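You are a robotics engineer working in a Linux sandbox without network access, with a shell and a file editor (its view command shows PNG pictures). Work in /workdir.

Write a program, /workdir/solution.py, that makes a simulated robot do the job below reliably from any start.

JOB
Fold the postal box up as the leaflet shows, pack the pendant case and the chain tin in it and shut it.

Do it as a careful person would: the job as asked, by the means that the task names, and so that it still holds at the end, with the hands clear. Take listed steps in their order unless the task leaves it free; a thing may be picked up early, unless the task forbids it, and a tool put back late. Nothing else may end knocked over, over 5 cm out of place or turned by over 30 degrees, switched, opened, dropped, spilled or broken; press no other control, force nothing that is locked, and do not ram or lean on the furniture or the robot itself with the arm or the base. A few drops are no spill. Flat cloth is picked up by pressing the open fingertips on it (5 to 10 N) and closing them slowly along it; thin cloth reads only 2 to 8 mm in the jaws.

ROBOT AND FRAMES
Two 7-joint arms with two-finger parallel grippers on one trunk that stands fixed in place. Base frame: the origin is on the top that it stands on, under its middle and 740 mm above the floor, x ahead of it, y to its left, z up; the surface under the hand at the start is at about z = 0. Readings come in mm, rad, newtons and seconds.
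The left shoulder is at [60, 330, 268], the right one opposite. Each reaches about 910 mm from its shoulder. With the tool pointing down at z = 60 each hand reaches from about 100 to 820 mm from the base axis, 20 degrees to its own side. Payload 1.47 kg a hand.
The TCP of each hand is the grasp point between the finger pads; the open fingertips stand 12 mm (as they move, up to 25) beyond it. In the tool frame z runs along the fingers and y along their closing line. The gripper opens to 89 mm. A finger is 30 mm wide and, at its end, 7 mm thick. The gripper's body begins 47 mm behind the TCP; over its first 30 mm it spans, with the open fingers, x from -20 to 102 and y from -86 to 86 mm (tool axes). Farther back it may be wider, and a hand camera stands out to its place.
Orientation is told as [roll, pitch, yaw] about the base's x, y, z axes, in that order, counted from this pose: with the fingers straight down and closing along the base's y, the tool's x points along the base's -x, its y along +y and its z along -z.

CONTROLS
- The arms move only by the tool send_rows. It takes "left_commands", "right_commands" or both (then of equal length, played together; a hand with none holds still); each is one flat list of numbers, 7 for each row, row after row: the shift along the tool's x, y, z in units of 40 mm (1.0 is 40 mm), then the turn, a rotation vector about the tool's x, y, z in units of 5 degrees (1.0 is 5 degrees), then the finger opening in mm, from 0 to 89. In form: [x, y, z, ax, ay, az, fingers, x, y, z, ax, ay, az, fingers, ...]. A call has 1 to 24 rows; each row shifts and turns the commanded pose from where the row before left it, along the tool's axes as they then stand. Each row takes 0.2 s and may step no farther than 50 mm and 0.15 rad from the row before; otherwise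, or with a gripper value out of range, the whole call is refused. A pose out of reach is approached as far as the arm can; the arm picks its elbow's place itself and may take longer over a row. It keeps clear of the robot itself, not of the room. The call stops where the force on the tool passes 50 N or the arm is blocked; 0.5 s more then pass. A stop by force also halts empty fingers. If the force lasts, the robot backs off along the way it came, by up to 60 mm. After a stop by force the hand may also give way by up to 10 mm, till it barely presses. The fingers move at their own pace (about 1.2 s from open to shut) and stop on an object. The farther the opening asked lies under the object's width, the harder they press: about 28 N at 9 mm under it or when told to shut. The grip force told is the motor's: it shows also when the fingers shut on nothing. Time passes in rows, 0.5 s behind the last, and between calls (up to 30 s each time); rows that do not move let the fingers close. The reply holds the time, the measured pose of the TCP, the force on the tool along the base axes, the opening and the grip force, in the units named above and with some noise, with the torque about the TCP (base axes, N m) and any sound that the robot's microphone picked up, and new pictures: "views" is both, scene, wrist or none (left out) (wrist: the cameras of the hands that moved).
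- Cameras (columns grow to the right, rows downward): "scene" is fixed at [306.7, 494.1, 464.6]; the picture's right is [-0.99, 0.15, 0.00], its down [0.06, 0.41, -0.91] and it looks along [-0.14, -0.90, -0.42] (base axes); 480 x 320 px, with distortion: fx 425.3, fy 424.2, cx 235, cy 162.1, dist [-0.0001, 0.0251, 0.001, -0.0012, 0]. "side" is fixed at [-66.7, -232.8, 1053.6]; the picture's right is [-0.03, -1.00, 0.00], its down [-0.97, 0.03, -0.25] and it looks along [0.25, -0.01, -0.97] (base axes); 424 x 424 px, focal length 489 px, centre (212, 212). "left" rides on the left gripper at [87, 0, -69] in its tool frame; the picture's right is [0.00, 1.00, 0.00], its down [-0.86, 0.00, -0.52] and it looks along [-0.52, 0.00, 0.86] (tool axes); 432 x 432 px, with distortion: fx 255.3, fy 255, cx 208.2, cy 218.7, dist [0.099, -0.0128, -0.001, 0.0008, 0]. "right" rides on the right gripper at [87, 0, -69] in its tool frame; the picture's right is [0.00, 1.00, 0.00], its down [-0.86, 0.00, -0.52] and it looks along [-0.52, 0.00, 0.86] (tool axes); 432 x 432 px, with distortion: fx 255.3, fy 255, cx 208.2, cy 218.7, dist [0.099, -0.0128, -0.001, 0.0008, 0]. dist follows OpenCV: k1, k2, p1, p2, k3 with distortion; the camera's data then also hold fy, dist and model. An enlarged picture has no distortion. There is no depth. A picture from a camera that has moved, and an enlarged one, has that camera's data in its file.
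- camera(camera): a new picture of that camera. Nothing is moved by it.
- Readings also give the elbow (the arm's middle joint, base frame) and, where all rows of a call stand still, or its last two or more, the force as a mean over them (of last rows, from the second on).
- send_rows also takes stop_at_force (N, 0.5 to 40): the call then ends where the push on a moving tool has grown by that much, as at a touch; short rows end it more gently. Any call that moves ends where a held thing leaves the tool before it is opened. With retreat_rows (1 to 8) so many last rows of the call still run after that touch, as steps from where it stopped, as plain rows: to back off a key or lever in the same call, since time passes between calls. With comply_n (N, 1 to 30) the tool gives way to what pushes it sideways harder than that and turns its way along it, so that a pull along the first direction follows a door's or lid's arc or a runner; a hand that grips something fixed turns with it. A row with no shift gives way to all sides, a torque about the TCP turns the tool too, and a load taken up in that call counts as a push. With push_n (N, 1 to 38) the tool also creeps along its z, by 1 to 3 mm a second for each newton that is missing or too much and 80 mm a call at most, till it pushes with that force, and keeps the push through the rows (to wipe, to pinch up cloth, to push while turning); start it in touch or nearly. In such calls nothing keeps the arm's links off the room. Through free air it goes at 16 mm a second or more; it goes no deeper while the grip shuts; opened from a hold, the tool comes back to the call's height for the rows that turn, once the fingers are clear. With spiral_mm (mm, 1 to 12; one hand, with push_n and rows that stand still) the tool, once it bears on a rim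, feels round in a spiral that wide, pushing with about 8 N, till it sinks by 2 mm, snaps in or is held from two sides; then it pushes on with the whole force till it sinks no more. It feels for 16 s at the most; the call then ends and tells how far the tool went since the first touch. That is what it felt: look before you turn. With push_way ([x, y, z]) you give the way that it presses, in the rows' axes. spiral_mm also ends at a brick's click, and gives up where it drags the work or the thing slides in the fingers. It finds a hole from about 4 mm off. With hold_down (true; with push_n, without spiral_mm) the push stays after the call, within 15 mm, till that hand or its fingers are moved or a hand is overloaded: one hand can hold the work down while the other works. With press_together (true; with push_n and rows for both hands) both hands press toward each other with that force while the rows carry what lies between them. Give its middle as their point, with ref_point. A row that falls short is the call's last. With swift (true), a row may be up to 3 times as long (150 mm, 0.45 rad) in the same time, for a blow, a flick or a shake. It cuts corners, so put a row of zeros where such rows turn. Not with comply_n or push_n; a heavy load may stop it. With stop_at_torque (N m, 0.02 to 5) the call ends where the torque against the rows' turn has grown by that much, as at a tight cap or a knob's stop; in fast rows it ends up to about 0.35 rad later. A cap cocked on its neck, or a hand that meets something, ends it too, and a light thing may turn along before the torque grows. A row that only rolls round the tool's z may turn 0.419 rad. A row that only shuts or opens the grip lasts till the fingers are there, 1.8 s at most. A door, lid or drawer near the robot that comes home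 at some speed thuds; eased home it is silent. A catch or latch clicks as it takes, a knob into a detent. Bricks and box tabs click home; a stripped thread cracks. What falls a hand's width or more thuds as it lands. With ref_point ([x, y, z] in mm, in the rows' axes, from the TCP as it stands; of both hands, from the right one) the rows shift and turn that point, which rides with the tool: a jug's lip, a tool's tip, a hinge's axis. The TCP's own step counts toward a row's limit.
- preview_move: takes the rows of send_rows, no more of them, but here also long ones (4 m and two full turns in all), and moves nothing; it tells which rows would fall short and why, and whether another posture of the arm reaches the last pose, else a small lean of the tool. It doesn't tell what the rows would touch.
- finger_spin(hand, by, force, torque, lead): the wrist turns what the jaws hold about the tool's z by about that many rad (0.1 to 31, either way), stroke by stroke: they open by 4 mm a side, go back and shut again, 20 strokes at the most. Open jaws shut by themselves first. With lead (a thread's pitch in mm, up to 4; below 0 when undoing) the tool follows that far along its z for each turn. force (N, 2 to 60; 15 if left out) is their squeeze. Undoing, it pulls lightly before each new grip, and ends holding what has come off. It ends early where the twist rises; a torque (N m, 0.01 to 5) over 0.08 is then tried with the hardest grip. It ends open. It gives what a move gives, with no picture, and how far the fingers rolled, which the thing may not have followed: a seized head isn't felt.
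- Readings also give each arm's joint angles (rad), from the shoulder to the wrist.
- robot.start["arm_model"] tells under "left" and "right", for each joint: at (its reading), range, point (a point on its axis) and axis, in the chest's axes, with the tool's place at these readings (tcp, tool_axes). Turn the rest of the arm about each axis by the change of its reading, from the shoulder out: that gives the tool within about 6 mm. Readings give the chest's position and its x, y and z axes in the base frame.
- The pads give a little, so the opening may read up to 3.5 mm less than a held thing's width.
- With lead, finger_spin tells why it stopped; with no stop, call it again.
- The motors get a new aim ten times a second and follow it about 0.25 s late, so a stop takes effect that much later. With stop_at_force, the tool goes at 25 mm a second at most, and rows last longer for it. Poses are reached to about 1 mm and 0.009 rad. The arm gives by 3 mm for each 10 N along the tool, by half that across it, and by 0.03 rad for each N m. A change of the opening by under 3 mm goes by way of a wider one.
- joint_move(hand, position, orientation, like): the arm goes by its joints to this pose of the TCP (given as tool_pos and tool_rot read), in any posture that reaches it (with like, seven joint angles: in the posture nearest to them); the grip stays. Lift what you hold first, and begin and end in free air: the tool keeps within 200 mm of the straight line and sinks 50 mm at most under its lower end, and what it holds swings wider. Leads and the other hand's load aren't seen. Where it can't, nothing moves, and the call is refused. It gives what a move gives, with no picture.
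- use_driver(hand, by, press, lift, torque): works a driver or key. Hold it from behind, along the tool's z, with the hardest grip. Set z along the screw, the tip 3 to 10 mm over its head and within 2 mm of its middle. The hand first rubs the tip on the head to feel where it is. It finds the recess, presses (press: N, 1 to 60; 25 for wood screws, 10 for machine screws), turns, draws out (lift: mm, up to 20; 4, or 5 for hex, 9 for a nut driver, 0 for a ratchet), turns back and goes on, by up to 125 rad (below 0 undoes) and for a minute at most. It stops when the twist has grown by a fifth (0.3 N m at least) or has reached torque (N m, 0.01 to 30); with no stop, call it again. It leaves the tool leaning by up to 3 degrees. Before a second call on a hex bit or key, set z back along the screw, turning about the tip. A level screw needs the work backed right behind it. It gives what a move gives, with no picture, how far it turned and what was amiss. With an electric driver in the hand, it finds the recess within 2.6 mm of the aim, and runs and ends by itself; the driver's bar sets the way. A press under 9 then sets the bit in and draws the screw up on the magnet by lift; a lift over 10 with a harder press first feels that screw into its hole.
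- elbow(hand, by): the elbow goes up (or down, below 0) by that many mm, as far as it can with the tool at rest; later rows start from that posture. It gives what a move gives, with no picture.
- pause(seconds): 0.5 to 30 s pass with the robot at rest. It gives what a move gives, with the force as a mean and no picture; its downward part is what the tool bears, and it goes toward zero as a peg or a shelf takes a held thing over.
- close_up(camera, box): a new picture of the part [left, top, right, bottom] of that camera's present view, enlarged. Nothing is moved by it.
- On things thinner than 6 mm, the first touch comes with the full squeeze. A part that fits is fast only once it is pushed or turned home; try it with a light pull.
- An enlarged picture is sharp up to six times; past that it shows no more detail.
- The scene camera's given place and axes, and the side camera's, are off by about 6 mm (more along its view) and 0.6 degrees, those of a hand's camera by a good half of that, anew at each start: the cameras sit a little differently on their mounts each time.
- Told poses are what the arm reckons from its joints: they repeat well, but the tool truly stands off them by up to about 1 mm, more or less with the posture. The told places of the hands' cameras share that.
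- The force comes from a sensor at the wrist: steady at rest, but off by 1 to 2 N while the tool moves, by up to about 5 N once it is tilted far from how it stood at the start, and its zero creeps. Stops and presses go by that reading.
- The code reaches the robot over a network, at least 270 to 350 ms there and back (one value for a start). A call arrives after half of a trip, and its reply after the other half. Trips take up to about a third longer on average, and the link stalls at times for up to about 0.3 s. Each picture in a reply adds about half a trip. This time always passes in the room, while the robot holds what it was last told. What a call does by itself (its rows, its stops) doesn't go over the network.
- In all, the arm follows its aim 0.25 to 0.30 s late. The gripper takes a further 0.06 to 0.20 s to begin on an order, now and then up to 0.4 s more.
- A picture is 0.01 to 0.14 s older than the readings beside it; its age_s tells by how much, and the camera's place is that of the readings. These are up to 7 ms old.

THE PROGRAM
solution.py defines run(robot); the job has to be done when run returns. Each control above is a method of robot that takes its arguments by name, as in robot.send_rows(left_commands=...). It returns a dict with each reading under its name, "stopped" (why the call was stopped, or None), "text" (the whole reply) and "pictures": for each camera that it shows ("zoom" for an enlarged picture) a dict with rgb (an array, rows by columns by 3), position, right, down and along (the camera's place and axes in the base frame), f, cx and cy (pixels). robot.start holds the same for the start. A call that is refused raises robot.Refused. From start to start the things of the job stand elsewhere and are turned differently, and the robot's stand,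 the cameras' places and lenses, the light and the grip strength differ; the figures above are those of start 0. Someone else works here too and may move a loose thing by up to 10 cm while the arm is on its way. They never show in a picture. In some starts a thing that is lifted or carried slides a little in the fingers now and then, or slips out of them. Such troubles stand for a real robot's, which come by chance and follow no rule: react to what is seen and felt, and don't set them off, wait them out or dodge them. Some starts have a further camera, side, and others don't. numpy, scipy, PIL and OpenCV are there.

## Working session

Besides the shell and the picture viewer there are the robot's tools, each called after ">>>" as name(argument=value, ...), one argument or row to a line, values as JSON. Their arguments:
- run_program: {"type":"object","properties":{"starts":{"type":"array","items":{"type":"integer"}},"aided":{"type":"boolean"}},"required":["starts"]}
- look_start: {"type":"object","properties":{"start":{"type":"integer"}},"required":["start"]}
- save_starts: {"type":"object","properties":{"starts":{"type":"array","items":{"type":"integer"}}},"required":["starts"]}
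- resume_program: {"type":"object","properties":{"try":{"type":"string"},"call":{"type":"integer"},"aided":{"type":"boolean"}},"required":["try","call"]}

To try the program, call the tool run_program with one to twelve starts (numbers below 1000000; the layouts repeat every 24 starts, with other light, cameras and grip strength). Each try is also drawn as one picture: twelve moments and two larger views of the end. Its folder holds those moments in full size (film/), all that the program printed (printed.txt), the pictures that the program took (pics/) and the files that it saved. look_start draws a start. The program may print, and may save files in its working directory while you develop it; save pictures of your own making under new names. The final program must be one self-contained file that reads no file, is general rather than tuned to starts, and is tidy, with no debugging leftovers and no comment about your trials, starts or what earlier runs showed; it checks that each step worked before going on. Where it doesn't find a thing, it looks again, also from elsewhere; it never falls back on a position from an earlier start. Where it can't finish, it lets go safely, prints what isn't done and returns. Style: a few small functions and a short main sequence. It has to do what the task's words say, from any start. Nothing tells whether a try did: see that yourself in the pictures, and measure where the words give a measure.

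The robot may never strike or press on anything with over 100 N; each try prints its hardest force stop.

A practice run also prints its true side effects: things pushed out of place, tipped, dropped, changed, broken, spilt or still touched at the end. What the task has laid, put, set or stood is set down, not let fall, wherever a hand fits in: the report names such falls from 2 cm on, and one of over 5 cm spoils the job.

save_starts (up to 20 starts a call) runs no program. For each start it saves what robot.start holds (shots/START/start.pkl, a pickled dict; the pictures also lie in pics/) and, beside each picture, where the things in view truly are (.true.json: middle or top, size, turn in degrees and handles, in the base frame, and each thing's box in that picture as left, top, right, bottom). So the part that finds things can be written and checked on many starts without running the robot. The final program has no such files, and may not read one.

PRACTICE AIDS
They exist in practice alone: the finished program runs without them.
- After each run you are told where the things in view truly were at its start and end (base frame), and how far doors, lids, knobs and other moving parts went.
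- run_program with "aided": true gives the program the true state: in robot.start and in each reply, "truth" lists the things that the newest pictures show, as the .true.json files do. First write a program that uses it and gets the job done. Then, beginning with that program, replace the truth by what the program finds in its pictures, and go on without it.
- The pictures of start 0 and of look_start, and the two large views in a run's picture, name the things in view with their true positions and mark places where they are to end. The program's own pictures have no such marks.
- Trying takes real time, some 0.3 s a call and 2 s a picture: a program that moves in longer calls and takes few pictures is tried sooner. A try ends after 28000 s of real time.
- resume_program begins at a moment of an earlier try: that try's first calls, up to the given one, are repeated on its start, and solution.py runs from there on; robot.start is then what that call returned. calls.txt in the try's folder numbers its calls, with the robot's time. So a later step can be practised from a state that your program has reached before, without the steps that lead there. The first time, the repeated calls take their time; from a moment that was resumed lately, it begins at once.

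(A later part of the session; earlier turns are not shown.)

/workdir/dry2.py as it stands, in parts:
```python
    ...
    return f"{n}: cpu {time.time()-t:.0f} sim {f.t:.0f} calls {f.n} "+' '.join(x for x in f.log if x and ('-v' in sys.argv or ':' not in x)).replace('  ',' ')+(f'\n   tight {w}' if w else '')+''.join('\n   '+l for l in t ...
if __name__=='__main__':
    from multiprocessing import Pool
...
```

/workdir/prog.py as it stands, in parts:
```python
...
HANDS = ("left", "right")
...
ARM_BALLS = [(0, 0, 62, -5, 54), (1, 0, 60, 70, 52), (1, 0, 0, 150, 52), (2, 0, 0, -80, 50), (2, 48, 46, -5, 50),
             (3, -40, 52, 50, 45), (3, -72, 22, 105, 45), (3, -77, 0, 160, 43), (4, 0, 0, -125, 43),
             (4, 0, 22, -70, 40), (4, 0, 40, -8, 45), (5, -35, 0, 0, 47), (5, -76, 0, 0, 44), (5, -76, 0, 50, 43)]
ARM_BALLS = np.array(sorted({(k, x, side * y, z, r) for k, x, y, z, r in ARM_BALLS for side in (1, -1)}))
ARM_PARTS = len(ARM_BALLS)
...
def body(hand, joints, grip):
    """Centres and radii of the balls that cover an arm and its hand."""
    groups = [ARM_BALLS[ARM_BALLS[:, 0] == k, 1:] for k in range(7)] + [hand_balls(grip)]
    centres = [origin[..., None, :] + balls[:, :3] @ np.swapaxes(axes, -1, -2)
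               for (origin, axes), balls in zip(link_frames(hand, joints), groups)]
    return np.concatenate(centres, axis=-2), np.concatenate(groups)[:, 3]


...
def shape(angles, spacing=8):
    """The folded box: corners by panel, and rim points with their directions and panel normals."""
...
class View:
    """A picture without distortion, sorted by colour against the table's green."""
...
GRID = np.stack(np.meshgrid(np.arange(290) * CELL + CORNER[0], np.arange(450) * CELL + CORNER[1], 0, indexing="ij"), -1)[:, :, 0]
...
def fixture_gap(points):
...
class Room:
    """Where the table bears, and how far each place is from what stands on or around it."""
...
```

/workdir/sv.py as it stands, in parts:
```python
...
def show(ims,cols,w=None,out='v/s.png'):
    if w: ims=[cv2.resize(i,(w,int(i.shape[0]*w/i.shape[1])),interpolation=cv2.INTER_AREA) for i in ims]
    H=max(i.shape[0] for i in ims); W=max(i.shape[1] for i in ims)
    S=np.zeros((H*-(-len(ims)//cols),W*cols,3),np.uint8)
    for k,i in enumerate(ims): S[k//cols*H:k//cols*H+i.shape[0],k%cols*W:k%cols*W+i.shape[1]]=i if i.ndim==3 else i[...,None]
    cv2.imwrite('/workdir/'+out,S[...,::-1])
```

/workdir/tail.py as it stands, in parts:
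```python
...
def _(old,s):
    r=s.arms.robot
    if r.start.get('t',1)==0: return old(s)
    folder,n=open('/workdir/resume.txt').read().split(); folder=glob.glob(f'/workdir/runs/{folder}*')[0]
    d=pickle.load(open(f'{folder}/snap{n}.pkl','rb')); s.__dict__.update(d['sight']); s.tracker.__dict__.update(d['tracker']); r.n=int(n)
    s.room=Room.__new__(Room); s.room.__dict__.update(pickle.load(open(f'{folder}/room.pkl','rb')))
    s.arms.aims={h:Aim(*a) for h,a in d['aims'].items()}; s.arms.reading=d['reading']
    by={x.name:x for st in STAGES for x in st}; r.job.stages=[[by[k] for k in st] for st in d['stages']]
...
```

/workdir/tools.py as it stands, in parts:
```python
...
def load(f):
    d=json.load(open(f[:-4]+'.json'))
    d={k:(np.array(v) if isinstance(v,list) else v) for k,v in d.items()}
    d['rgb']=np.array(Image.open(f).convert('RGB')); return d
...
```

```bash
cd /workdir; for s in 1 3; do echo == $s; grep -v '^#[0-9]* t[0-9]*    ' runs/035_start$s/log.txt | cut -c1-210; done
```

```text
== 1
#12 t21 LOOK 6 ok [144.  158.7 -79.3] err [-0.5 -1.  -0.3] agree 497 33 
#12 t21 SPOT ('pendant case', array([248., -72.,  81.]), [245.0, -72.0, 19.0], -101.0) ('chain tin', array([152., -52.,   0.]), [153.0, -55.0, 18.0], -101.0) last [152. -52.   0.]
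#12 t21 SNAP ['right side', 'left side']
#16 t37 LOOK 2 ok [144.6 157.7 -79. ] err [ 0.7 -0.6 -0. ] agree 184 9 
#16 t37 ACT drag {} right {'pose': array([65.,  0.,  3.]), 'places': array([-26.8,  25. ,  -0. ])}
#23 t47 LOOK 2 ok [157.9 181.1 -79.3] err [ 0.6 -0.6 -0.2] agree 203 8 
#27 t57 LOOK 2 ok [157.7 182.4 -79.5] err [-0.7 -0.6 -0.4] agree 232 8 
#27 t57 ACT drag {} right {'pose': array([65.,  0.,  3.]), 'places': array([-6.6, 11.7,  0. ])}
#34 t67 LOOK 2 ok [164.  187.5 -79.2] err [-0.8 -0.5 -0.1] agree 236 11 
#34 t67 SNAP ['right side', 'left side']
#39 t79 LOOK 2 ok [163.4 186.5 -79.3] err [ 0.  -1.2 -0.2] agree 221 19 
#39 t79 ACT fold_side {'side': 1} right {'lean': 25, 'toward': -85, 'distance': 130, 'camera': 0, 'along': 35}
#59 t121 LOOK 2 ok [163.3 186.1 -79.1] err [ 0.6 -1.2 -0.1] agree 201 17 rs=88/91 rfe=-28/-29 rbe=-30/-29
#59 t121 SNAP ['left side']
#63 t137 LOOK 2 ok [163.9 186.2 -78.9] err [ 0.6 -0.7  0.1] agree 138 1 
#63 t137 ACT slide {} right {'pose': array([86.5,  0. , 30. ]), 'places': array([19.1, 97.6, 82.3])}
#73 t154 LOOK 2 ok [262.5 187.1   3.7] err [-0.4  0.5  0.2] agree 176 2 
#73 t154 SNAP ['left side']
#75 t161 !! Upset stopped (right hand): the arm was blocked (forearm on something outside); the commanded pose is now the measured one
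#77 t161 LOOK 2 ok [261.4 187.4   3.5] err [-1.4  0.8 -0. ] agree 214 3 
#77 t161 SNAP ['left side']
#82 t171 LOOK 2 ok [262.8 186.6   3.6] err [-0.2 -0.   0. ] agree 176 16 
#82 t171 ACT fold_side {'side': -1} right {'lean': 22, 'toward': 45, 'distance': 130, 'camera': -45, 'along': -35}
#102 t214 LOOK 2 ok [281.  185.9   4.4] err [-0.1 -0.7  0.2] agree 170 7 ls=0/1 lfe=0/0 lbe=3/0
#102 t214 !! Short the left side is not folded far enough
#104 t214 LOOK 2 ok [280.8 185.9   4.3] err [-0.3 -0.7  0.1] agree 168 7 
#104 t214 SNAP ['left side']
#109 t225 LOOK 2 ok [280.9 185.9   4.1] err [-0.2 -0.7 -0.1] agree 181 1 
#109 t225 ACT fold_side {'side': -1} right {'lean': 22, 'toward': 45, 'distance': 130, 'camera': 90, 'along': -35}
#129 t267 LOOK 2 ok [280.7 186.1   4.4] err [-1.1 -0.2  0. ] agree 158 4 ls=90/92 lfe=-33/-33 lbe=-31/-33
#129 t267 SNAP ['right front ear', 'right back ear', 'left front ear', 'left back ear']
#131 t274 !! Upset stopped (right hand): the arm was blocked (forearm on something outside); the commanded pose is now the measured one
#133 t274 LOOK 2 ok [280.9 186.2   4.3] err [-1.  -0.   0.1] agree 126 1 
#133 t274 SNAP ['right front ear', 'right back ear', 'left front ear', 'left back ear']
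#137 t283 LOOK 2 ok [281.8 186.2   4.6] err [-0.1 -0.1  0.3] agree 110 4 
#137 t283 ACT fold_ear {'side': 1, 'end': 1} left {'lean': 15, 'camera': 30}
#153 t311 LOOK 2 ok [280.3 185.7   4.4] err [-1.3 -0.1 -0.1] agree 152 2 rbe=85/84
#153 t311 SNAP ['right front ear', 'left front ear', 'left back ear']
#158 t325 LOOK 2 ok [279.9 185.9   4.5] err [-1.7  0.  -0.1] agree 203 4 
#158 t325 ACT slide {} right {'pose': array([86.5,  0. , 30. ]), 'places': array([-19.6,   1.4,  74.9])}
#167 t341 LOOK 2 ok [259.6 185.4  79.7] err [-0.6  0.1  0.2] agree 152 20 
#167 t341 SNAP ['right front ear', 'left front ear', 'left back ear']
#168 t348 !! Upset stopped (right hand): the arm was blocked (forearm on something outside); the commanded pose is now the measured one
#171 t348 END [259.8 186.   79.4] {'right side': 90.0, 'left side': 91.4, 'left back ear': -32.9, 'left front ear': -32.9, 'right front ear': -22.6, 'right back ear': 84.4, 'right wing': 0.6, 'left wing': 0.0, 
== 3
#12 t18 LOOK 6 ok [177.  117.6 -77.4] err [-0.3  1.  -0.1] agree 320 138 
#12 t18 SPOT ('pendant case', array([ 184., -164.,   30.]), [174.0, -179.0, 19.0], 121.0) ('chain tin', array([ 252., -132.,    0.]), [255.0, -130.0, 18.0], 121.0) last [ 252. -132.    0.]
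#12 t18 SNAP ['right side', 'left side']
#18 t36 LOOK 2 ok [176.8 117.  -77.4] err [ 0.1  0.8 -0.2] agree 141 62 
#18 t36 ACT fold_side {'side': 1} right {'lean': 25, 'toward': -85, 'distance': 130, 'camera': 0, 'along': 0}
#38 t78 LOOK 2 ok [176.5 117.3 -77.3] err [-0.2  0.6 -0.1] agree 116 76 rs=87/93 rfe=-32/-35 rbe=-33/-35
#38 t78 SNAP ['left side']
#42 t98 LOOK 2 ok [176.4 118.9 -76.8] err [-1.8  0.9  0.4] agree 63 8 
#42 t98 ACT slide {} right {'pose': array([86.5,  0. , 30. ]), 'places': array([-38.6,  91.3,  74.5])}
#51 t115 LOOK 2 ok [256.  176.5  -2.2] err [-0.4  1.9  0. ] agree 161 1 
#51 t115 SNAP ['left side']
#57 t125 LOOK 2 ok [255.9 175.7  -2.1] err [-0.5  1.1  0. ] agree 146 5 
#57 t125 ACT fold_side {'side': -1} right {'lean': 22, 'toward': 45, 'distance': 130, 'camera': 45, 'along': -35}
#76 t167 LOOK 2 ok [255.  176.4  -2.3] err [-1.1  1.7  0.1] agree 155 6 ls=98/93 lfe=-41/-37 lbe=-43/-37
#76 t167 SNAP ['right front ear', 'right back ear', 'left front ear', 'left back ear']
#81 t179 LOOK 2 ok [256.4 176.   -2.3] err [0.3 1.4 0.1] agree 105 3 
#81 t179 ACT fold_ear {'side': 1, 'end': -1} right {'lean': 15, 'camera': 0}
#97 t207 LOOK 2 ok [257.9 175.3  -2. ] err [0.5 0.8 0.2] agree 114 15 rfe=85/86
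#97 t207 SNAP ['right back ear', 'left front ear', 'left back ear']
#102 t213 LOOK 2 ok [260.1 175.2  -1.6] err [2.7 0.8 0.5] agree 124 0 
#102 t213 ACT fold_ear {'side': 1, 'end': 1} left {'lean': 15, 'camera': 0}
#118 t241 LOOK 2 ok [261.9 173.5  -1.1] err [2.1 2.  0.5] agree 168 5 rfe=85/70 rbe=85/86
#118 t241 SNAP ['left front ear', 'left back ear']
#122 t257 LOOK 2 ok [259.2 170.4  -1.2] err [-0.5 -1.2  0.4] agree 150 2 
#122 t257 ACT slide {} left {'pose': array([-86.5,   0. ,  30. ]), 'places': array([-38.2,  42.4, 120.1])}
#132 t276 LOOK 2 ok [222.  211.9 118.9] err [-1.3 -0.9  0. ] agree 116 17 
#132 t276 SNAP ['left front ear', 'left back ear']
#137 t286 LOOK 2 ok [219.7 213.3 118.9] err [1.1 0.3 0.1] agree 86 29 
#137 t286 ACT fold_ear {'side': -1, 'end': 1} right {'lean': 25, 'camera': -60}
#153 t314 LOOK 2 ok [221.1 214.  119.4] err [ 0.5 -0.3  0.4] agree 102 26 rfe=85/70 lbe=85/86
#153 t314 SNAP ['left front ear']
#158 t322 LOOK 2 ok [222.1 213.8 118.9] err [-0.2 -1.1 -0. ] agree 100 21 
#158 t322 ACT fold_ear {'side': -1, 'end': -1} left {'lean': 15, 'camera': 30}
#174 t350 LOOK 2 ok [221.2 212.8 119.1] err [ 0.5 -1.6  0.1] agree 103 23 lfe=85/84 lbe=85/74
#174 t350 SNAP ['front wall']
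#179 t357 LOOK 2 FAIL [221.2 212.8 119.1] err [nan nan nan] agree 
#185 t368 LOOK 2 ok [220.4 212.8 118.9] err [ 0.9 -0.9 -0.1] agree 170 20 
#189 t381 ACT raise_front {} left {'lean': 27, 'camera': 0}
#207 t414 LOOK 2 FAIL [220.4 212.8 118.9] err [nan nan nan] agree fw=0/38 wt=0/12 iw=0/1 rs=91/80 lbe=85/74
#214 t427 LOOK 2 ok [220.3 212.7 119. ] err [ 0.8 -0.6  0.1] agree 180 26 fw=39/38 wt=0/12 iw=11/1 lbe=85/74
#214 t427 SNAP ['inner wall']
#218 t442 LOOK 2 ok [221.4 210.8 118.8] err [-1.4 -0.6 -0.1] agree 108 6 
#218 t442 ACT slide {} left {'pose': array([-86.5,   0. ,  30. ]), 'places': array([  59.3, -145.4,   67.7])}
#227 t458 LOOK 2 ok [321.5 333.5 186.1] err [-0.7 -1.5 -0. ] agree 133 4 
#227 t458 SNAP ['inner wall']
#232 t468 LOOK 2 ok [321.6 331.4 186.4] err [-0.5  0.6  0.3] agree 107 0 
#232 t468 ACT roll_front {} left {'lean': 27, 'camera': 0, 'flip': 180}
#245 t502 !! Upset the fingers do not hold what they should
#251 t509 LOOK 2 FAIL [321.6 331.4 186.4] err [nan nan nan] agree fw=37/90 wt=0/70 iw=17/105 rfe=76/90 lbe=85/74
#257 t518 LOOK 2 ok [318.9 326.5 186.5] err [-1.8  1.4 -0.1] agree 177 1 fw=91/90 wt=90/70 iw=90/105 lbe=85/74
#257 t518 SNAP ['inner wall']
#262 t526 LOOK 2 ok [319.9 326.  186.4] err [-2.7  1.9 -0.3] agree 194 8 
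#262 t526 ACT roll_front {} left {'lean': 35, 'camera': 0, 'flip': 180}
#289 t578 LOOK 2 ok [316.8 325.6 186.2] err [0.1 0.4 0.1] agree 178 1 fw=91/89 wt=99/90 iw=89/89 lbe=85/74
#289 t578 SNAP ['right wing', 'left wing', 'flap']
#293 t586 LOOK 2 ok [317.2 326.1 186.1] err [-0.2 -0.1  0.2] agree 166 7 
#293 t586 ACT fold_flap {} right {'lean': 32, 'toward': 0, 'distance': 80, 'camera': 0}
#309 t612 LOOK 2 ok [317.  325.6 186.1] err [-0.2  0.3  0.2] agree 151 13 flap=39/44 lbe=85/74
#309 t612 SNAP ['right wing', 'left wing']
#313 t626 LOOK 2 ok [317.  326.9 186. ] err [-0.4 -1.   0.1] agree 187 5 
#313 t626 ACT slide {} left {'pose': array([-86.5,   0. ,  30. ]), 'places': array([  89.2, -108.6,   30.1])}
#322 t641 LOOK 2 ok [218.1 425.9 215.8] err [-0.6 -0.7 -0.3] agree 285 10 
#322 t641 SNAP ['right wing', 'left wing']
#327 t653 LOOK 2 ok [217.6 425.4 216. ] err [ 0.1 -0.5 -0. ] agree 150 14 
#327 t653 ACT fold_wing {'side': 1} right {'lean': 32, 'toward': 0, 'distance': 110, 'camera': 0}
#346 t687 LOOK 2 ok [218.6 425.3 215.7] err [-0.4  0.3 -0.2] agree 140 10 rw=100/96 lbe=85/74
#346 t687 SNAP ['left wing']
#350 t692 LOOK 2 ok [219.1 426.2 215.6] err [-1.4 -0.1 -0.3] agree 136 4 
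#350 t692 ACT fold_wing {'side': -1} left {'lean': 20, 'toward': 0, 'distance': 128, 'camera': 0}
#369 t727 LOOK 2 ok [218.7 426.2 215.8] err [-1.1 -0.4 -0. ] agree 134 1 lbe=85/74 lw=90/96
#369 t727 SNAP ['back wall']
#373 t740 LOOK 2 ok [219.7 421.1 215.7] err [ 1.1  4.3 -0.2] agree 46 0 
#373 t740 ACT slide {} left {'pose': array([-86.5,   0. ,  30. ]), 'places': array([ 68.2, 264.8, 150.1])}
#383 t762 LOOK 2 FAIL [219.7 421.1 215.7] err [nan nan nan] agree 
#388 t769 LOOK 2 ok [321.1 159.3 365.5] err [ 1.9 -1.9  0.1] agree 99 3 
#388 t769 SNAP ['back wall']
#393 t780 LOOK 2 ok [319.9 162.7 365.5] err [0.9 1.5 0.1] agree 111 9 
#393 t780 ACT raise_back {} left {'lean': 35, 'side': 1}
#410 t809 LOOK 2 ok [320.1 166.7 364.9] err [ 1.  -0.3  0.2] agree 146 20 bw=14/-1 lid=0/20 flap=56/44
#410 t809 !! Short the back wall is not folded far enough
#412 t809 LOOK 2 ok [320.1 166.6 364.9] err [ 1.1 -0.5  0.2] agree 137 17 
#412 t809 SNAP ['back wall']
#416 t815 LOOK 2 ok [321.7 166.2 364.8] err [ 2.6 -1.1  0.1] agree 106 24 
#416 t815 ACT raise_back {} left {'lean': 35, 'side': 1}
#433 t845 LOOK 2 ok [322.1 170.7 363.1] err [ 1.1 -0.6 -0.1] agree 158 32 bw=15/-1 lid=0/22 flap=57/41
#433 t845 !! Short the back wall is not folded far enough
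#435 t845 LOOK 2 ok [322.7 170.6 363.2] err [ 1.6 -0.8 -0. ] agree 164 20 
#435 t845 SNAP ['back wall']
#439 t852 LOOK 2 ok [322.9 170.  363.6] err [ 1.9 -1.2  0.3] agree 95 22 
#439 t852 ACT raise_back {} left {'lean': 35, 'side': 1}
#456 t882 LOOK 2 ok [321.  199.5 363.5] err [ 1.  -0.  -0.3] agree 145 13 bw=11/4 lid=0/20 flap=56/41 rfe=79/90
#456 t882 !! Short the back wall is not folded far enough
#460 t886 END [319.9 199.3   3.9] {'right wing': 89.9, 'right back ear': 85.8, 'wall top': 91.4, 'flap': 40.8, 'lid': 19.8, 'right side': 90.3, 'front wall': 89.4, 'inner wall': 87.8, 'back wall': 3.6, 'right f
```

```bash
cd /workdir; sed -n '/^#73 /,/^#102 /p' runs/035_start1/log.txt | cut -c1-200; grep -n "joint_move" runs/035_start1/calls.txt | sed -n 1,40p | cut -c1-330 | grep -E "^(7[3-9]|13[0-2]|16[89]|17[0-1]):"; head -3 runs/035_start1/calls.txt | cut -c1-300; ls runs/035_start1 runs/035_start1/film
```

```text
#73 t154 LOOK 2 ok [262.5 187.1   3.7] err [-0.4  0.5  0.2] agree 176 2 
#73 t154 SNAP ['left side']
#74 t158    se r [ 87.1  -1.5 113.9] F[-0.3 -0.5 -0.3] g0.0 e0 q3=0.4  
#75 t161    jo r [ -80.7 -273.2  252.1] F[-0.1 -0.5 -0.1] g0.0 e12 STOP stopped (right hand): the arm was blocked (forearm on something outside); the commanded pose is now the measur 
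#75 t161 !! Upset stopped (right hand): the arm was blocked (forearm on something outside); the commanded pose is now the measured one
#77 t161 LOOK 2 ok [261.4 187.4   3.5] err [-1.4  0.8 -0. ] agree 214 3 
#77 t161 SNAP ['left side']
#78 t167    jo l [ 28.7   8.1 249.6] F[ 0.   0.3 -0.3] g0.0 e1  
#79 t168    jo l [ 43.  -35.1 114.4] F[-0.7  0.5 -0.8] g0.0 e1  
#80 t171    jo r [-161.7  -34.6  115. ] F[-0.4 -0.3  0.2] g0.0 e0  
#82 t171 LOOK 2 ok [262.8 186.6   3.6] err [-0.2 -0.   0. ] agree 176 16 
#82 t171 ACT fold_side {'side': -1} right {'lean': 22, 'toward': 45, 'distance': 130, 'camera': -45, 'along': -35}
#83 t173    se l [ 43.7 -34.6 115. ] F[-0.5  0.6 -0.5] g0.0 e0  
#84 t175    se l [ 45.3 -34.5  14.2] F[ 0.2 -0.   4.7] g0.0 e3  
#85 t177    se l [ 52.  -33.5   8.9] F[ 4.7  9.9 46. ] g0.0 e26  
#86 t178    se l [ 51.2 -33.7   9.4] F[ 3.3  1.2 38.8] g0.0 e22  
#87 t179    se l [ 51.1 -33.6   9.4] F[ 3.5  1.5 38.3] g0.0 e22 r [-161.5  -35.   115.4] F[-0.2 -0.4  0.1] g0.0 e0  
#88 t181    se l [ 51.1 -33.5   9.4] F[ 3.5  1.6 38.2] g0.0 e22 r [-161.4  -35.1   10.3] F[-0.4 -0.1  0.4] g0.0 e0  
#89 t183    se l [ 51.1 -33.5   9.4] F[ 3.6  1.4 38.2] g0.0 e22 r [-161.8  -36.1   -0.5] F[-0.9 -3.   6.9] g0.0 e3  
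#90 t185    se l [ 51.  -33.6   9.4] F[ 3.7  1.5 38.1] g0.0 e22 r [-152.3  -35.4   -0.3] F[-9.1 -0.7  4. ] g0.0 e6  
#91 t186    se l [ 51.1 -33.6   9.4] F[ 3.6  1.5 38.1] g0.0 e22 r [-152.3  -35.4   -0.3] F[-10.9  -0.9   4.4] g0.0 e8  
#92 t189    se l [ 51.4 -33.6   9.6] F[ 4.1 -1.3 37.2] g0.0 e22 r [-148.3  -38.2   28.5] F[-20.   -3.1   2.1] g0.0 e14  
#93 t191    se l [ 50.3 -33.2   9.4] F[ 2.2  0.3 38.4] g0.0 e21 r [-158.5  -35.     2.4] F[-0.  -0.4 -0.2] g0.0 e1  
#94 t195    se l [ 40.6 -31.2   2.8] F[-2.1  0.8 25. ] g0.0 e11 r [-100.4  -35.7   25.1] F[-0.1 -0.4 -0.1] g0.0 e1  
#95 t198    se l [ 40.6 -31.2   2.8] F[-2.1  1.  24.8] g0.0 e11 r [-65.4 -39.3  12.9] F[-0.2 -0.3  0. ] g0.0 e1  
#96 t208    pa l [ 40.7 -31.3   2.8] F[-1.9  0.9 24.8] g0.0 e11  
#97 t211    se l [ 40.7 -31.3   2.9] F[-1.7  0.8 24.2] g0.0 e11 r [-131.3  -34.8  114. ] F[ 0.2 -0.3 -0.1] g0.0 e1  
#98 t212    se l [ 43.7 -35.   16.3] F[-0.6  0.6 -0.7] g0.0 e0  
#99 t214    se l [ 70.   -7.8 109.8] F[-0.1  0.2 -0.4] g0.0 e1  
#102 t214 LOOK 2 ok [281.  185.9   4.4] err [-0.1 -0.7  0.2] agree 170 7 ls=0/1 lfe=0/0 lbe=3/0
75:75 161.2 s joint_move
78:78 166.9 s joint_move
79:79 168.4 s joint_move
130:130 271.4 s joint_move
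131:131 274.4 s joint_move
168:168 347.8 s joint_move
1 2.3 s joint_move
2 7.5 s joint_move
3 7.9 s camera
runs/035_start1:
calls.txt
film
film.png
log.txt
looks.pkl
pics
printed.txt
room.pkl
snap104.pkl
snap12.pkl
snap129.pkl
snap133.pkl
snap153.pkl
snap167.pkl
snap34.pkl
snap59.pkl
snap73.pkl
snap77.pkl
solution.py

runs/035_start1/film:
00_0s.png
01_21s.png
02_54s.png
03_77s.png
04_96s.png
05_123s.png
06_150s.png
07_189s.png
08_228s.png
09_269s.png
10_330s.png
11_350s.png
```

View /workdir/runs/035_start1/film.png

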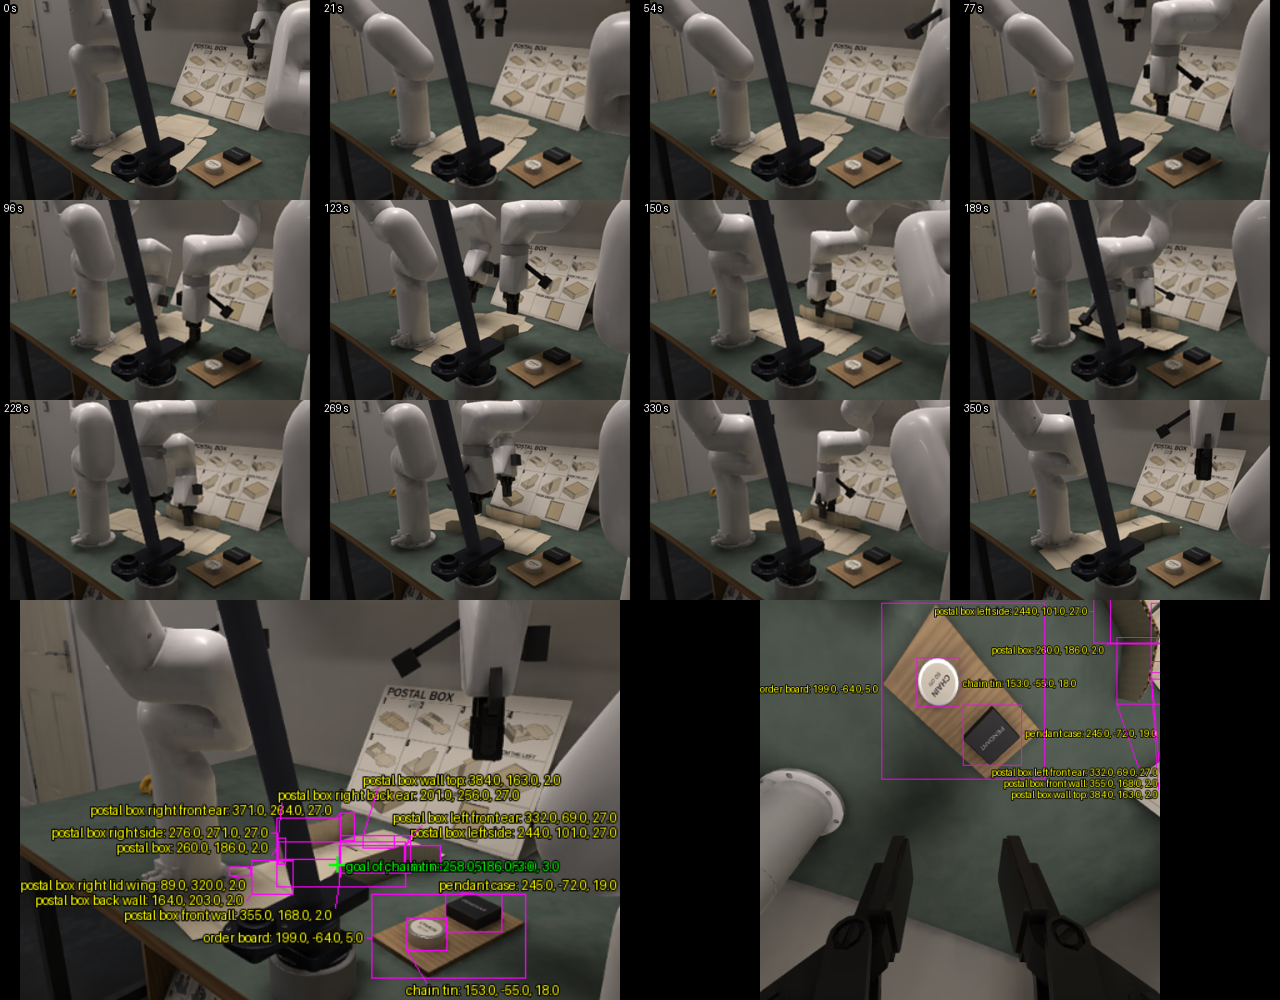

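```bash
cd /workdir; cat > t_blk.py <<'E'
import pickle,sys
from prog import *
np.set_printoptions(precision=2,suppress=True,linewidth=200)
for n in (73,77,129,133,167):
    d=pickle.load(open(f'runs/035_start1/snap{n}.pkl','rb')); r=d['reading']
    print(n,r['right_joint angles'],r['right_elbow'],r['right_tool_pos'],'| L',r['left_joint angles'],r['left_elbow'],r['left_tool_pos'])
    if n in (77,133):
        print(r['text'][:600])
        c,s=body('right',np.array(r['right_joint angles']),0)
        for k in range(len(c)):
            if k<ARM_PARTS and ARM_BALLS[k,0]>=2 and ARM_BALLS[k,2]>=0: print(int(ARM_BALLS[k,0]),c[k].round(),s[k],fixture_gap(c[k]).round()-s[k])
E
python3 t_blk.py; grep -E "^#(130|131|168|169) " runs/035_start1/log.txt | cut -c1-150; ls shots/1/pics; cat shots/1/pics/*scene.json | head -c 600
```

```text
73 [0.747, 0.539, 0.391, 1.613, -0.229, 1.038, -0.424] [187.0, -184.9, 495.1] [349.6, 191.0, 138.3] | L [-0.536, -0.75, 0.01, 2.534, 0.005, 1.361, 1.85] [-78.0, 247.0, 518.0] [289.5, 462.9, 274.3]
77 [0.946, -0.714, 0.087, 2.508, 0.038, 1.342, -1.737] [-33.1, -451.0, 524.0] [199.4, -90.7, 276.7] | L [-0.536, -0.75, 0.01, 2.534, 0.005, 1.361, 1.85] [-78.0, 247.0, 518.0] [289.5, 462.9, 274.3]
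t: 161.2
left_tool_pos: [289.5, 462.9, 274.3]
left_tool_rot: [-0.002, 0.004, -0.763]
left_force: [-0.1, 0.0, 0.2]
left_wrist_torque: [-0.02, -0.01, -0.01]
left_opening: 0.0
left_grasp_force: 18.1
left_joint angles: [-0.536, -0.75, 0.01, 2.534, 0.005, 1.361, 1.85]
left_elbow: [-78.0, 247.0, 518.0]
right_tool_pos: [199.4, -90.7, 276.7]
right_tool_rot: [0.003, -0.019, -0.403]
right_force: [-0.1, -0.5, -0.1]
right_wrist_torque: [0.09, -0.01, 0.01]
right_opening: 0.0
right_grasp_force: 18.2
right_joint angles: [0.946, -0.714, 0.087, 2.508, 0.038, 1.342, -1.737]
right_elbow: [-33.1, -451.0, 524.0]
t
2 [ -22. -443.  429.] 50.0 99.0
2 [ -71. -427.  514.] 50.0 182.0
3 [  57. -303.  563.] 43.0 189.0
3 [   9. -337.  569.] 45.0 196.0
3 [ -48. -374.  549.] 45.0 195.0
4 [  87. -256.  551.] 43.0 187.0
4 [  98. -199.  538.] 40.0 199.0
4 [ 116. -138.  524.] 45.0 179.0
5 [194. -89. 523.] 44.0 228.0
5 [195. -89. 473.] 43.0 219.0
5 [ 172. -124.  523.] 47.0 218.0
129 [1.29, 0.147, 0.087, 2.136, -0.014, 0.86, -1.827] [81.8, -238.0, 550.1] [152.9, 141.7, 138.9] | L [0.236, -0.208, 0.002, 2.548, 0.401, 1.018, 1.632] [50.9, 331.9, 566.1] [356.7, 189.9, 134.9]
133 [0.955, -0.712, 0.089, 2.52, 0.058, 1.323, -1.894] [-30.9, -451.2, 523.9] [194.0, -86.1, 271.8] | L [0.075, -0.288, 0.007, 2.62, 0.192, 0.799, 1.597] [27.0, 332.0, 563.8] [405.7, 278.4, 139.3]
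t: 274.4
left_tool_pos: [405.7, 278.4, 139.3]
left_tool_rot: [-0.002, -0.136, -1.492]
left_force: [0.0, 0.2, 0.2]
left_wrist_torque: [-0.04, 0.0, -0.02]
left_opening: 0.0
left_grasp_force: 19.2
left_joint angles: [0.075, -0.288, 0.007, 2.62, 0.192, 0.799, 1.597]
left_elbow: [27.0, 332.0, 563.8]
right_tool_pos: [194.0, -86.1, 271.8]
right_tool_rot: [0.007, -0.005, -0.239]
right_force: [-0.2, -0.7, 0.1]
right_wrist_torque: [0.11, -0.02, 0.01]
right_opening: 0.0
right_grasp_force: 18.6
right_joint angles: [0.955, -0.712, 0.089, 2.52, 0.058, 1.323, -1.894]
right_elbow: [-30.9, -451.2, 523.9]
the r
2 [ -20. -444.  429.] 50.0 99.0
2 [ -70. -428.  515.] 50.0 182.0
3 [  57. -302.  561.] 43.0 187.0
3 [  10. -337.  568.] 45.0 195.0
3 [ -47. -374.  548.] 45.0 194.0
4 [  87. -255.  548.] 43.0 184.0
4 [  97. -198.  535.] 40.0 196.0
4 [ 114. -137.  520.] 45.0 176.0
5 [192. -87. 519.] 44.0 225.0
5 [193. -87. 469.] 43.0 215.0
5 [ 170. -122.  518.] 47.0 215.0
167 [1.037, 0.674, 0.267, 1.374, -0.185, 1.121, 1.513] [161.0, -132.0, 465.9] [275.4, 270.2, 137.7] | L [-0.538, -0.756, 0.012, 2.538, 0.005, 1.356, 2.049] [-79.1, 245.8, 517.0] [289.3, 462.5, 274.4]
#130 t271    jo l [131.8  79.1 115.4] F[-0.1 -0.3  0.6] g0.0 e1  
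#131 t274    jo r [-107.2 -264.6  247.2] F[-0.3 -0.7  0.1] g0.0 e15 STOP stopped (right hand): the arm was blocked (forearm on something outside); the
#131 t274 !! Upset stopped (right hand): the arm was blocked (forearm on something outside); the commanded pose is now the measured one
#168 t348    jo r [-284.3   13.   252.1] F[-0.6 -0.1  0.1] g44.8 e9 STOP stopped (right hand): the arm was blocked (forearm on something outside); the
#168 t348 !! Upset stopped (right hand): the arm was blocked (forearm on something outside); the commanded pose is now the measured one
000_left.json
000_left.png
000_left.true.json
000_right.json
000_right.png
000_right.true.json
000_scene.json
000_scene.png
000_scene.true.json
000_side.json
000_side.png
000_side.true.json
{"position": [-380.0, -371.7, 399.5], "right": [0.6907, -0.7232, 0.0], "down": [-0.2314, -0.221, -0.9474], "along": [0.6852, 0.6544, -0.3199], "f": 436.2, "cx": 235.0, "cy": 162.1, "fy": 435.0, "dist": [-0.0001, 0.0251, 0.001, -0.0012, 0], "model": "radial", "age_s": 0.05}
```

```bash
cd /workdir; cat sv.py; cat > t_map.py <<'E'
import pickle,sys,glob
from prog import *
from sv import show
def load(folder):
    out=[]; f=open(folder+'/looks.pkl','rb')
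    while True:
        try: out.append(pickle.load(f))
        except EOFError: return out
def views_of(l,mounts=np.zeros(12)):
    return [View(c,{**p,'rgb':cv2.imdecode(p['png'],1)},t,mounts.reshape(2,6)[HANDS.index(c)]) for c,p,t in l['raw']]
def pics(l): return [cv2.imdecode(p['png'],1) for c,p,t in l['raw']]
def room_of(folder):
    r=Room.__new__(Room); r.__dict__.update(pickle.load(open(folder+'/room.pkl','rb'))); return r
def room_pic(r):
    im=np.zeros(GRID.shape[:2]+(3,),np.uint8); im[r.support>0]=(40,140,60); im[r.fixed[0][1]<0]=(230,200,0); im[r.fixed[1][1]<0]=(220,40,40); im[r.loose[0][1]<0]=(160,110,50); im[fixture_gap(GRID)<0]=255
    for x in range(-400,760,100): im[int((x+400)/4),::4]=128
    for y in range(-900,900,100): im[::4,int((y+900)/4)]=128
    return np.ascontiguousarray(im[::-1,::-1])
if __name__=='__main__':
    folder=glob.glob('runs/'+sys.argv[1])[0]; L=load(folder)
    show(pics(L[0])+[cv2.resize(room_pic(room_of(folder)),None,fx=2,fy=2,interpolation=0)],4)
E
python3 t_map.py 035_start1
```

```text
import pickle,glob,numpy as np,cv2
def survey(s):
    f=sorted(glob.glob(f'/workdir/runs/*_start{s}/survey.pkl'))[-1]
    return pickle.load(open(f,'rb'))
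def pics(log): return [(k,p,r) for r in log for k,p in r['pictures'].items()]
def show(ims,cols,w=None,out='v/s.png'):
    if w: ims=[cv2.resize(i,(w,int(i.shape[0]*w/i.shape[1])),interpolation=cv2.INTER_AREA) for i in ims]
    H=max(i.shape[0] for i in ims); W=max(i.shape[1] for i in ims)
    S=np.zeros((H*-(-len(ims)//cols),W*cols,3),np.uint8)
    for k,i in enumerate(ims): S[k//cols*H:k//cols*H+i.shape[0],k%cols*W:k%cols*W+i.shape[1]]=i if i.ndim==3 else i[...,None]
    cv2.imwrite('/workdir/'+out,S[...,::-1])
```

```bash
cd /workdir; sed -i 's/show(pics(L\[0\])+\[cv2.resize(room_pic(room_of(folder)),None,fx=2,fy=2,interpolation=0)\],4)/show(pics(L[0])+[room_pic(room_of(folder))],4,330)/' t_map.py; python3 t_map.py 035_start1
```

```text
(no output)
```

View /workdir/v/s.png

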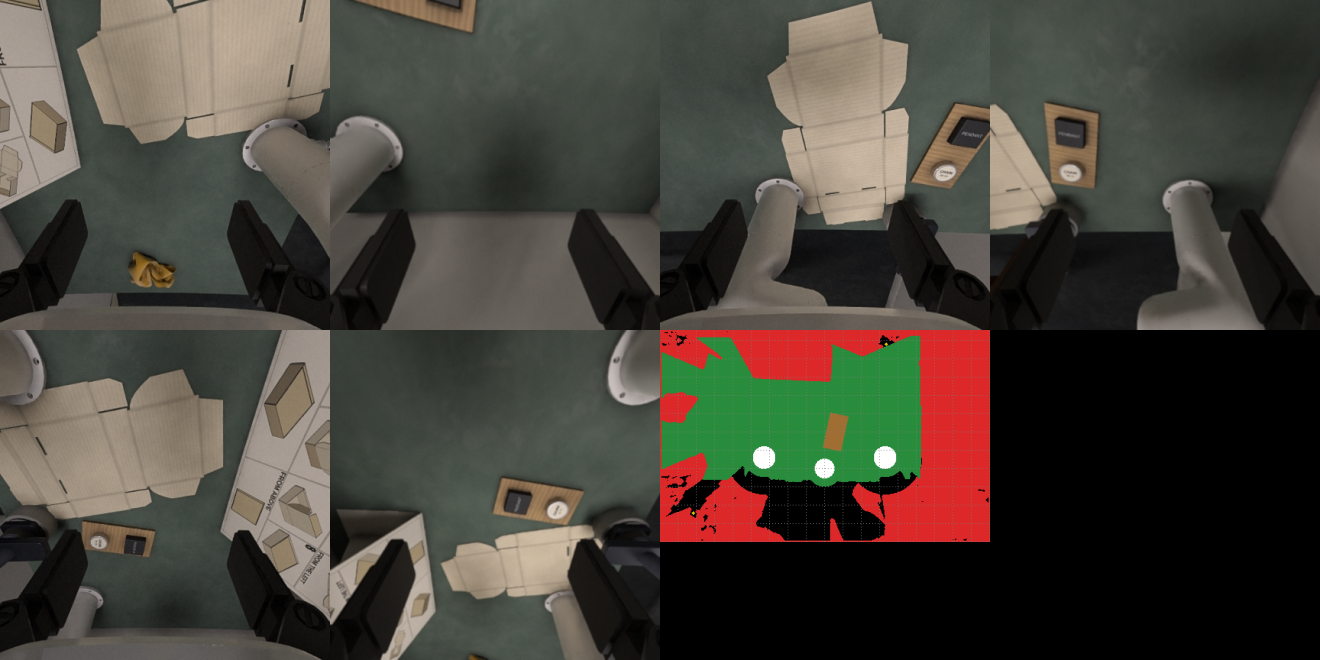

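```bash
cd /workdir; cat > lg.sh <<'E'
# lg.sh RUN [from to]: summary or detail
if [ -z "$2" ]; then grep -v '^#[0-9]* t[0-9]*    ' runs/$1/log.txt | grep -v SNAP | awk '!(/LOOK/ && !/=/ && / ok /)' | sed -e 's/array//g' -e 's/agree//' -e "s/[{}']//g" -e 's/  */ /g' | cut -c1-${W:-190}
else awk -v a=$2 -v b=$3 '{n=substr($1,2)+0} n>=a && n<=b' runs/$1/log.txt | sed -e 's/  */ /g' -e 's/\[ /[/g' | cut -c1-${W:-190}; fi
E
chmod +x lg.sh; for s in 7 19; do echo == $s; ./lg.sh 035_start$s; done
```

```text
== 7
#12 t18 SPOT (pendant case, ([ 180., -196., 9.]), [184.0, -195.0, 19.0], -168.0) (chain tin, ([ 160., -100., 0.]), [163.0, -103.0, 18.0], -168.0) last [ 160. -100. 0.]
#18 t39 ACT fold_side side: 1 right lean: 25, toward: 85, distance: 130, camera: 0, along: -35
#36 t78 LOOK 2 ok [184.2 139.2 -53.6] err [-0.1 -2.2 0.2] 237 2 rs=93/91 rfe=-30/-31 rbe=-31/-31
#40 t99 ACT slide left pose: ([86.5, 0. , 30. ]), places: ([15.2, 88.2, 52.6])
#54 t125 ACT fold_side side: -1 right lean: 22, toward: 45, distance: 130, camera: 0, along: -35
#72 t165 LOOK 2 ok [262.9 181. -1.1] err [-0.4 -1.3 0.2] 171 2 ls=88/92 lfe=-31/-32 lbe=-29/-32
#77 t178 ACT fold_ear side: 1, end: -1 right lean: 15, camera: 0
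#93 t205 LOOK 2 ok [261.3 180.1 -0.8] err [-0.9 -1.5 0.1] 145 9 rfe=85/86
#98 t212 ACT fold_ear side: 1, end: 1 left lean: 15, camera: 0
#114 t240 LOOK 2 ok [259.9 178.7 -0.4] err [-0.7 -1. 0.2] 157 2 rfe=85/51 rbe=85/86
#118 t258 ACT slide left pose: ([-86.5, 0. , 30. ]), places: ([140.2, 180.2, 0.2])
#133 t284 ACT fold_ear side: -1, end: -1 right lean: 15, camera: 30
#149 t311 LOOK 2 ok [397.7 357.3 -0.3] err [ 0.1 -1.7 0.3] 101 9 rfe=85/51 lfe=85/83
#154 t318 ACT fold_ear side: -1, end: 1 left lean: 15, camera: 30
#170 t345 LOOK 2 ok [396.5 356.3 -0.6] err [-0.6 -0.8 -0. ] 197 27 rfe=85/51 lfe=85/65 lbe=85/85
#175 t352 ACT raise_front right lean: 27, camera: 0
#193 t385 LOOK 2 ok [396.6 355.5 -0.6] err [-0.2 -0.9 -0. ] 85 12 fw=11/4 wt=19/46 iw=19/4 rfe=85/70
#193 t385 !! Short the front wall is not folded far enough
#199 t391 ACT raise_front right lean: 27, camera: 0
#209 t407 !! Upset the fingertip did not meet the edge
#214 t413 LOOK 2 ok [393. 352.9 -0.7] err [-0.6 -0.9 -0.2] 56 16 fw=13/4 wt=16/46 iw=15/4 rfe=85/70
#218 t418 ACT raise_front right lean: 35, camera: 0
#228 t434 !! Upset the fingertip did not meet the edge
#233 t440 LOOK 2 ok [390.4 350.1 -0.9] err [-0.7 -1.1 -0.2] 53 16 fw=11/4 wt=18/46 iw=17/4 rfe=85/70
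#237 t457 ACT slide left pose: ([-86.5, 0. , 30. ]), places: ([ -57.2, -101.6, 150. ])
#252 t490 ACT slide right pose: ([86.5, 0. , 30. ]), places: ([-94.3, 81.6, 37.8])
#267 t516 ACT raise_front left lean: 27, camera: 0
#287 t552 LOOK 2 ok [366.9 132.7 186.8] err [0.6 2.2 0. ] 106 27 fw=24/4 wt=0/51 iw=8/4 rfe=82/70
#291 t558 ACT roll_front left lean: 27, camera: 0, flip: 180
#304 t590 !! Upset the fingers do not hold what they should
#311 t599 END [ 363.4 131.9 -172.8] inner wall: 6.5, left back ear: 84.4, right back ear: 85.5, left side: 89.9, right side: 89.0, left front ear: 83.2, right front ear: 70.0, wall top: 65.7
== 19
#12 t20 SPOT (pendant case, None, [55.0, -698.0, 19.0], -161.0) (chain tin, None, [25.0, -609.0, 18.0], -161.0) last None
#16 t48 ACT drag right pose: ([65., 0., 3.]), places: ([32. , 73.9, 0. ])
#29 t66 ACT drag right pose: ([65., 0., 3.]), places: ([31.2, 62.5, 0. ])
#41 t87 ACT drag left pose: ([-65., 0., 3.]), places: ([ 1.8, 22.8, -0. ])
#52 t106 ACT fold_side side: 1 left lean: 22, toward: -45, distance: 108, camera: 0, along: 0
#71 t147 LOOK 2 ok [ 248.3 -115.8 29.6] err [-1.6 -1.1 0.2] 192 6 rs=94/92 rfe=-35/-34 rbe=-33/-34
#75 t187 ACT slide right pose: ([86.5, 0. , 30. ]), places: ([119.9, 92.2, 60.2])
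#89 t210 ACT fold_side side: -1 right lean: 22, toward: -45, distance: 108, camera: 0, along: 0
#108 t251 LOOK 2 ok [307.3 22.9 89.9] err [-1.3 -0.1 -0.1] 223 1 ls=93/91 lfe=-30/-29 lbe=-30/-29
#113 t263 ACT fold_ear side: -1, end: 1 left lean: 15, camera: 60
#129 t291 LOOK 2 ok [306.3 22.7 89.7] err [-1.1 0.6 -0.3] 236 10 lbe=85/83
#134 t301 ACT fold_ear side: -1, end: -1 left lean: 25, camera: 0
#150 t329 LOOK 2 ok [306.3 20.8 90. ] err [-1.6 0.2 -0.3] 196 14 lfe=82/87 lbe=85/26
#155 t337 ACT fold_ear side: 1, end: 1 right lean: 25, camera: 0
#171 t366 LOOK 2 ok [305.6 24.2 90.2] err [0.8 1.2 0. ] 108 30 rfe=-37/-14 rbe=85/86 lbe=85/26
#176 t379 ACT fold_ear side: 1, end: -1 right lean: 25, camera: -60
#192 t406 LOOK 2 ok [304.8 23. 89.8] err [-0.1 0.7 -0.1] 120 12 rfe=77/86 rbe=85/27 lbe=85/26
#198 t420 ACT raise_front left lean: 27, camera: 0
#216 t454 LOOK 2 ok [304.5 22.9 89.9] err [-0.3 1.3 -0.2] 78 8 fw=39/21 wt=0/54 iw=9/3 rbe=85/28 lbe=85/26
#221 t472 ACT slide left pose: ([-86.5, 0. , 30. ]), places: ([-258.3, -39.6, 262.6])
#231 t490 LOOK 2 FAIL [305.9 21.3 89.8] err [nan nan nan] 
#240 t503 ACT roll_front right lean: 27, camera: 0, flip: 0
#266 t555 LOOK 2 ok [ 345.5 -228.3 351.9] err [ 0.7 0.1 -0.5] 103 25 fw=14/12 wt=92/94 iw=94/5 rbe=85/28 lbe=85/26
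#266 t555 !! Short the front wall is not folded far enough
#274 t565 LOOK 2 FAIL [ 345.6 -228.3 351.9] err [nan nan nan] 
#282 t580 ACT roll_front right lean: 27, camera: 0, flip: 0
#295 t611 !! Upset the fingers do not hold what they should
#300 t617 LOOK 2 ok [ 342. -224.7 352.1] err [ 0.1 -0.6 0.1] 96 10 fw=22/13 wt=87/94 iw=92/4 rbe=85/28 lbe=85/26
#306 t627 LOOK 2 FAIL [ 342. -224.7 352.1] err [nan nan nan] 
#314 t641 ACT roll_front right lean: 35, camera: 0, flip: 0
#327 t673 !! Upset the fingers do not hold what they should
#332 t679 LOOK 2 ok [ 339.3 -222. 352.1] err [-0.5 -0.1 0.1] 42 0 fw=11/10 wt=89/94 iw=99/4 rbe=85/28 lbe=85/26
#336 t697 ACT slide left pose: ([ 0. , -68.2, 28. ]), places: ([ 1.9, -20.1, 0.1])
#345 t709 LOOK 2 FAIL [ 340.3 -221.8 352. ] err [nan nan nan] 
#349 t718 LOOK 2 FAIL [ 340.3 -221.8 352. ] err [nan nan nan] 
#353 t722 LOOK 4 FAIL [ 340.3 -221.8 352. ] err [nan nan nan] 
#362 t744 LOOK 2 FAIL [ 338.8 -228.2 351.9] err [nan nan nan] 
#371 t761 ACT slide right pose: ([ 0. , -68.2, 28. ]), places: ([ 3. , -20.3, -0. ])
#380 t773 LOOK 2 FAIL [ 338.8 -227.7 351.9] err [nan nan nan] 
#391 t797 LOOK 2 FAIL [ 337.9 -231.7 351.9] err [nan nan nan] 
#400 t815 ACT slide right pose: ([ 0. , -68.2, 28. ]), places: ([ 2.8, -19.4, 0. ])
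#409 t826 LOOK 2 FAIL [ 337.9 -232.1 351.8] err [nan nan nan] 
#423 t850 LOOK 2 FAIL [ 337.2 -236. 351.7] err [nan nan nan] 
#431 t865 ACT roll_front right lean: 35, camera: 0, flip: 0
#444 t897 !! Upset the fingers do not hold what they should
#451 t906 END [ 335.4 -232.4 -8.3] inner wall: 4.5, right front ear: 85.9, right side: 84.2, left front ear: 86.5, left side: 83.7, right back ear: 28.0, left back ear: 26.4, wall top: 93.8,
```

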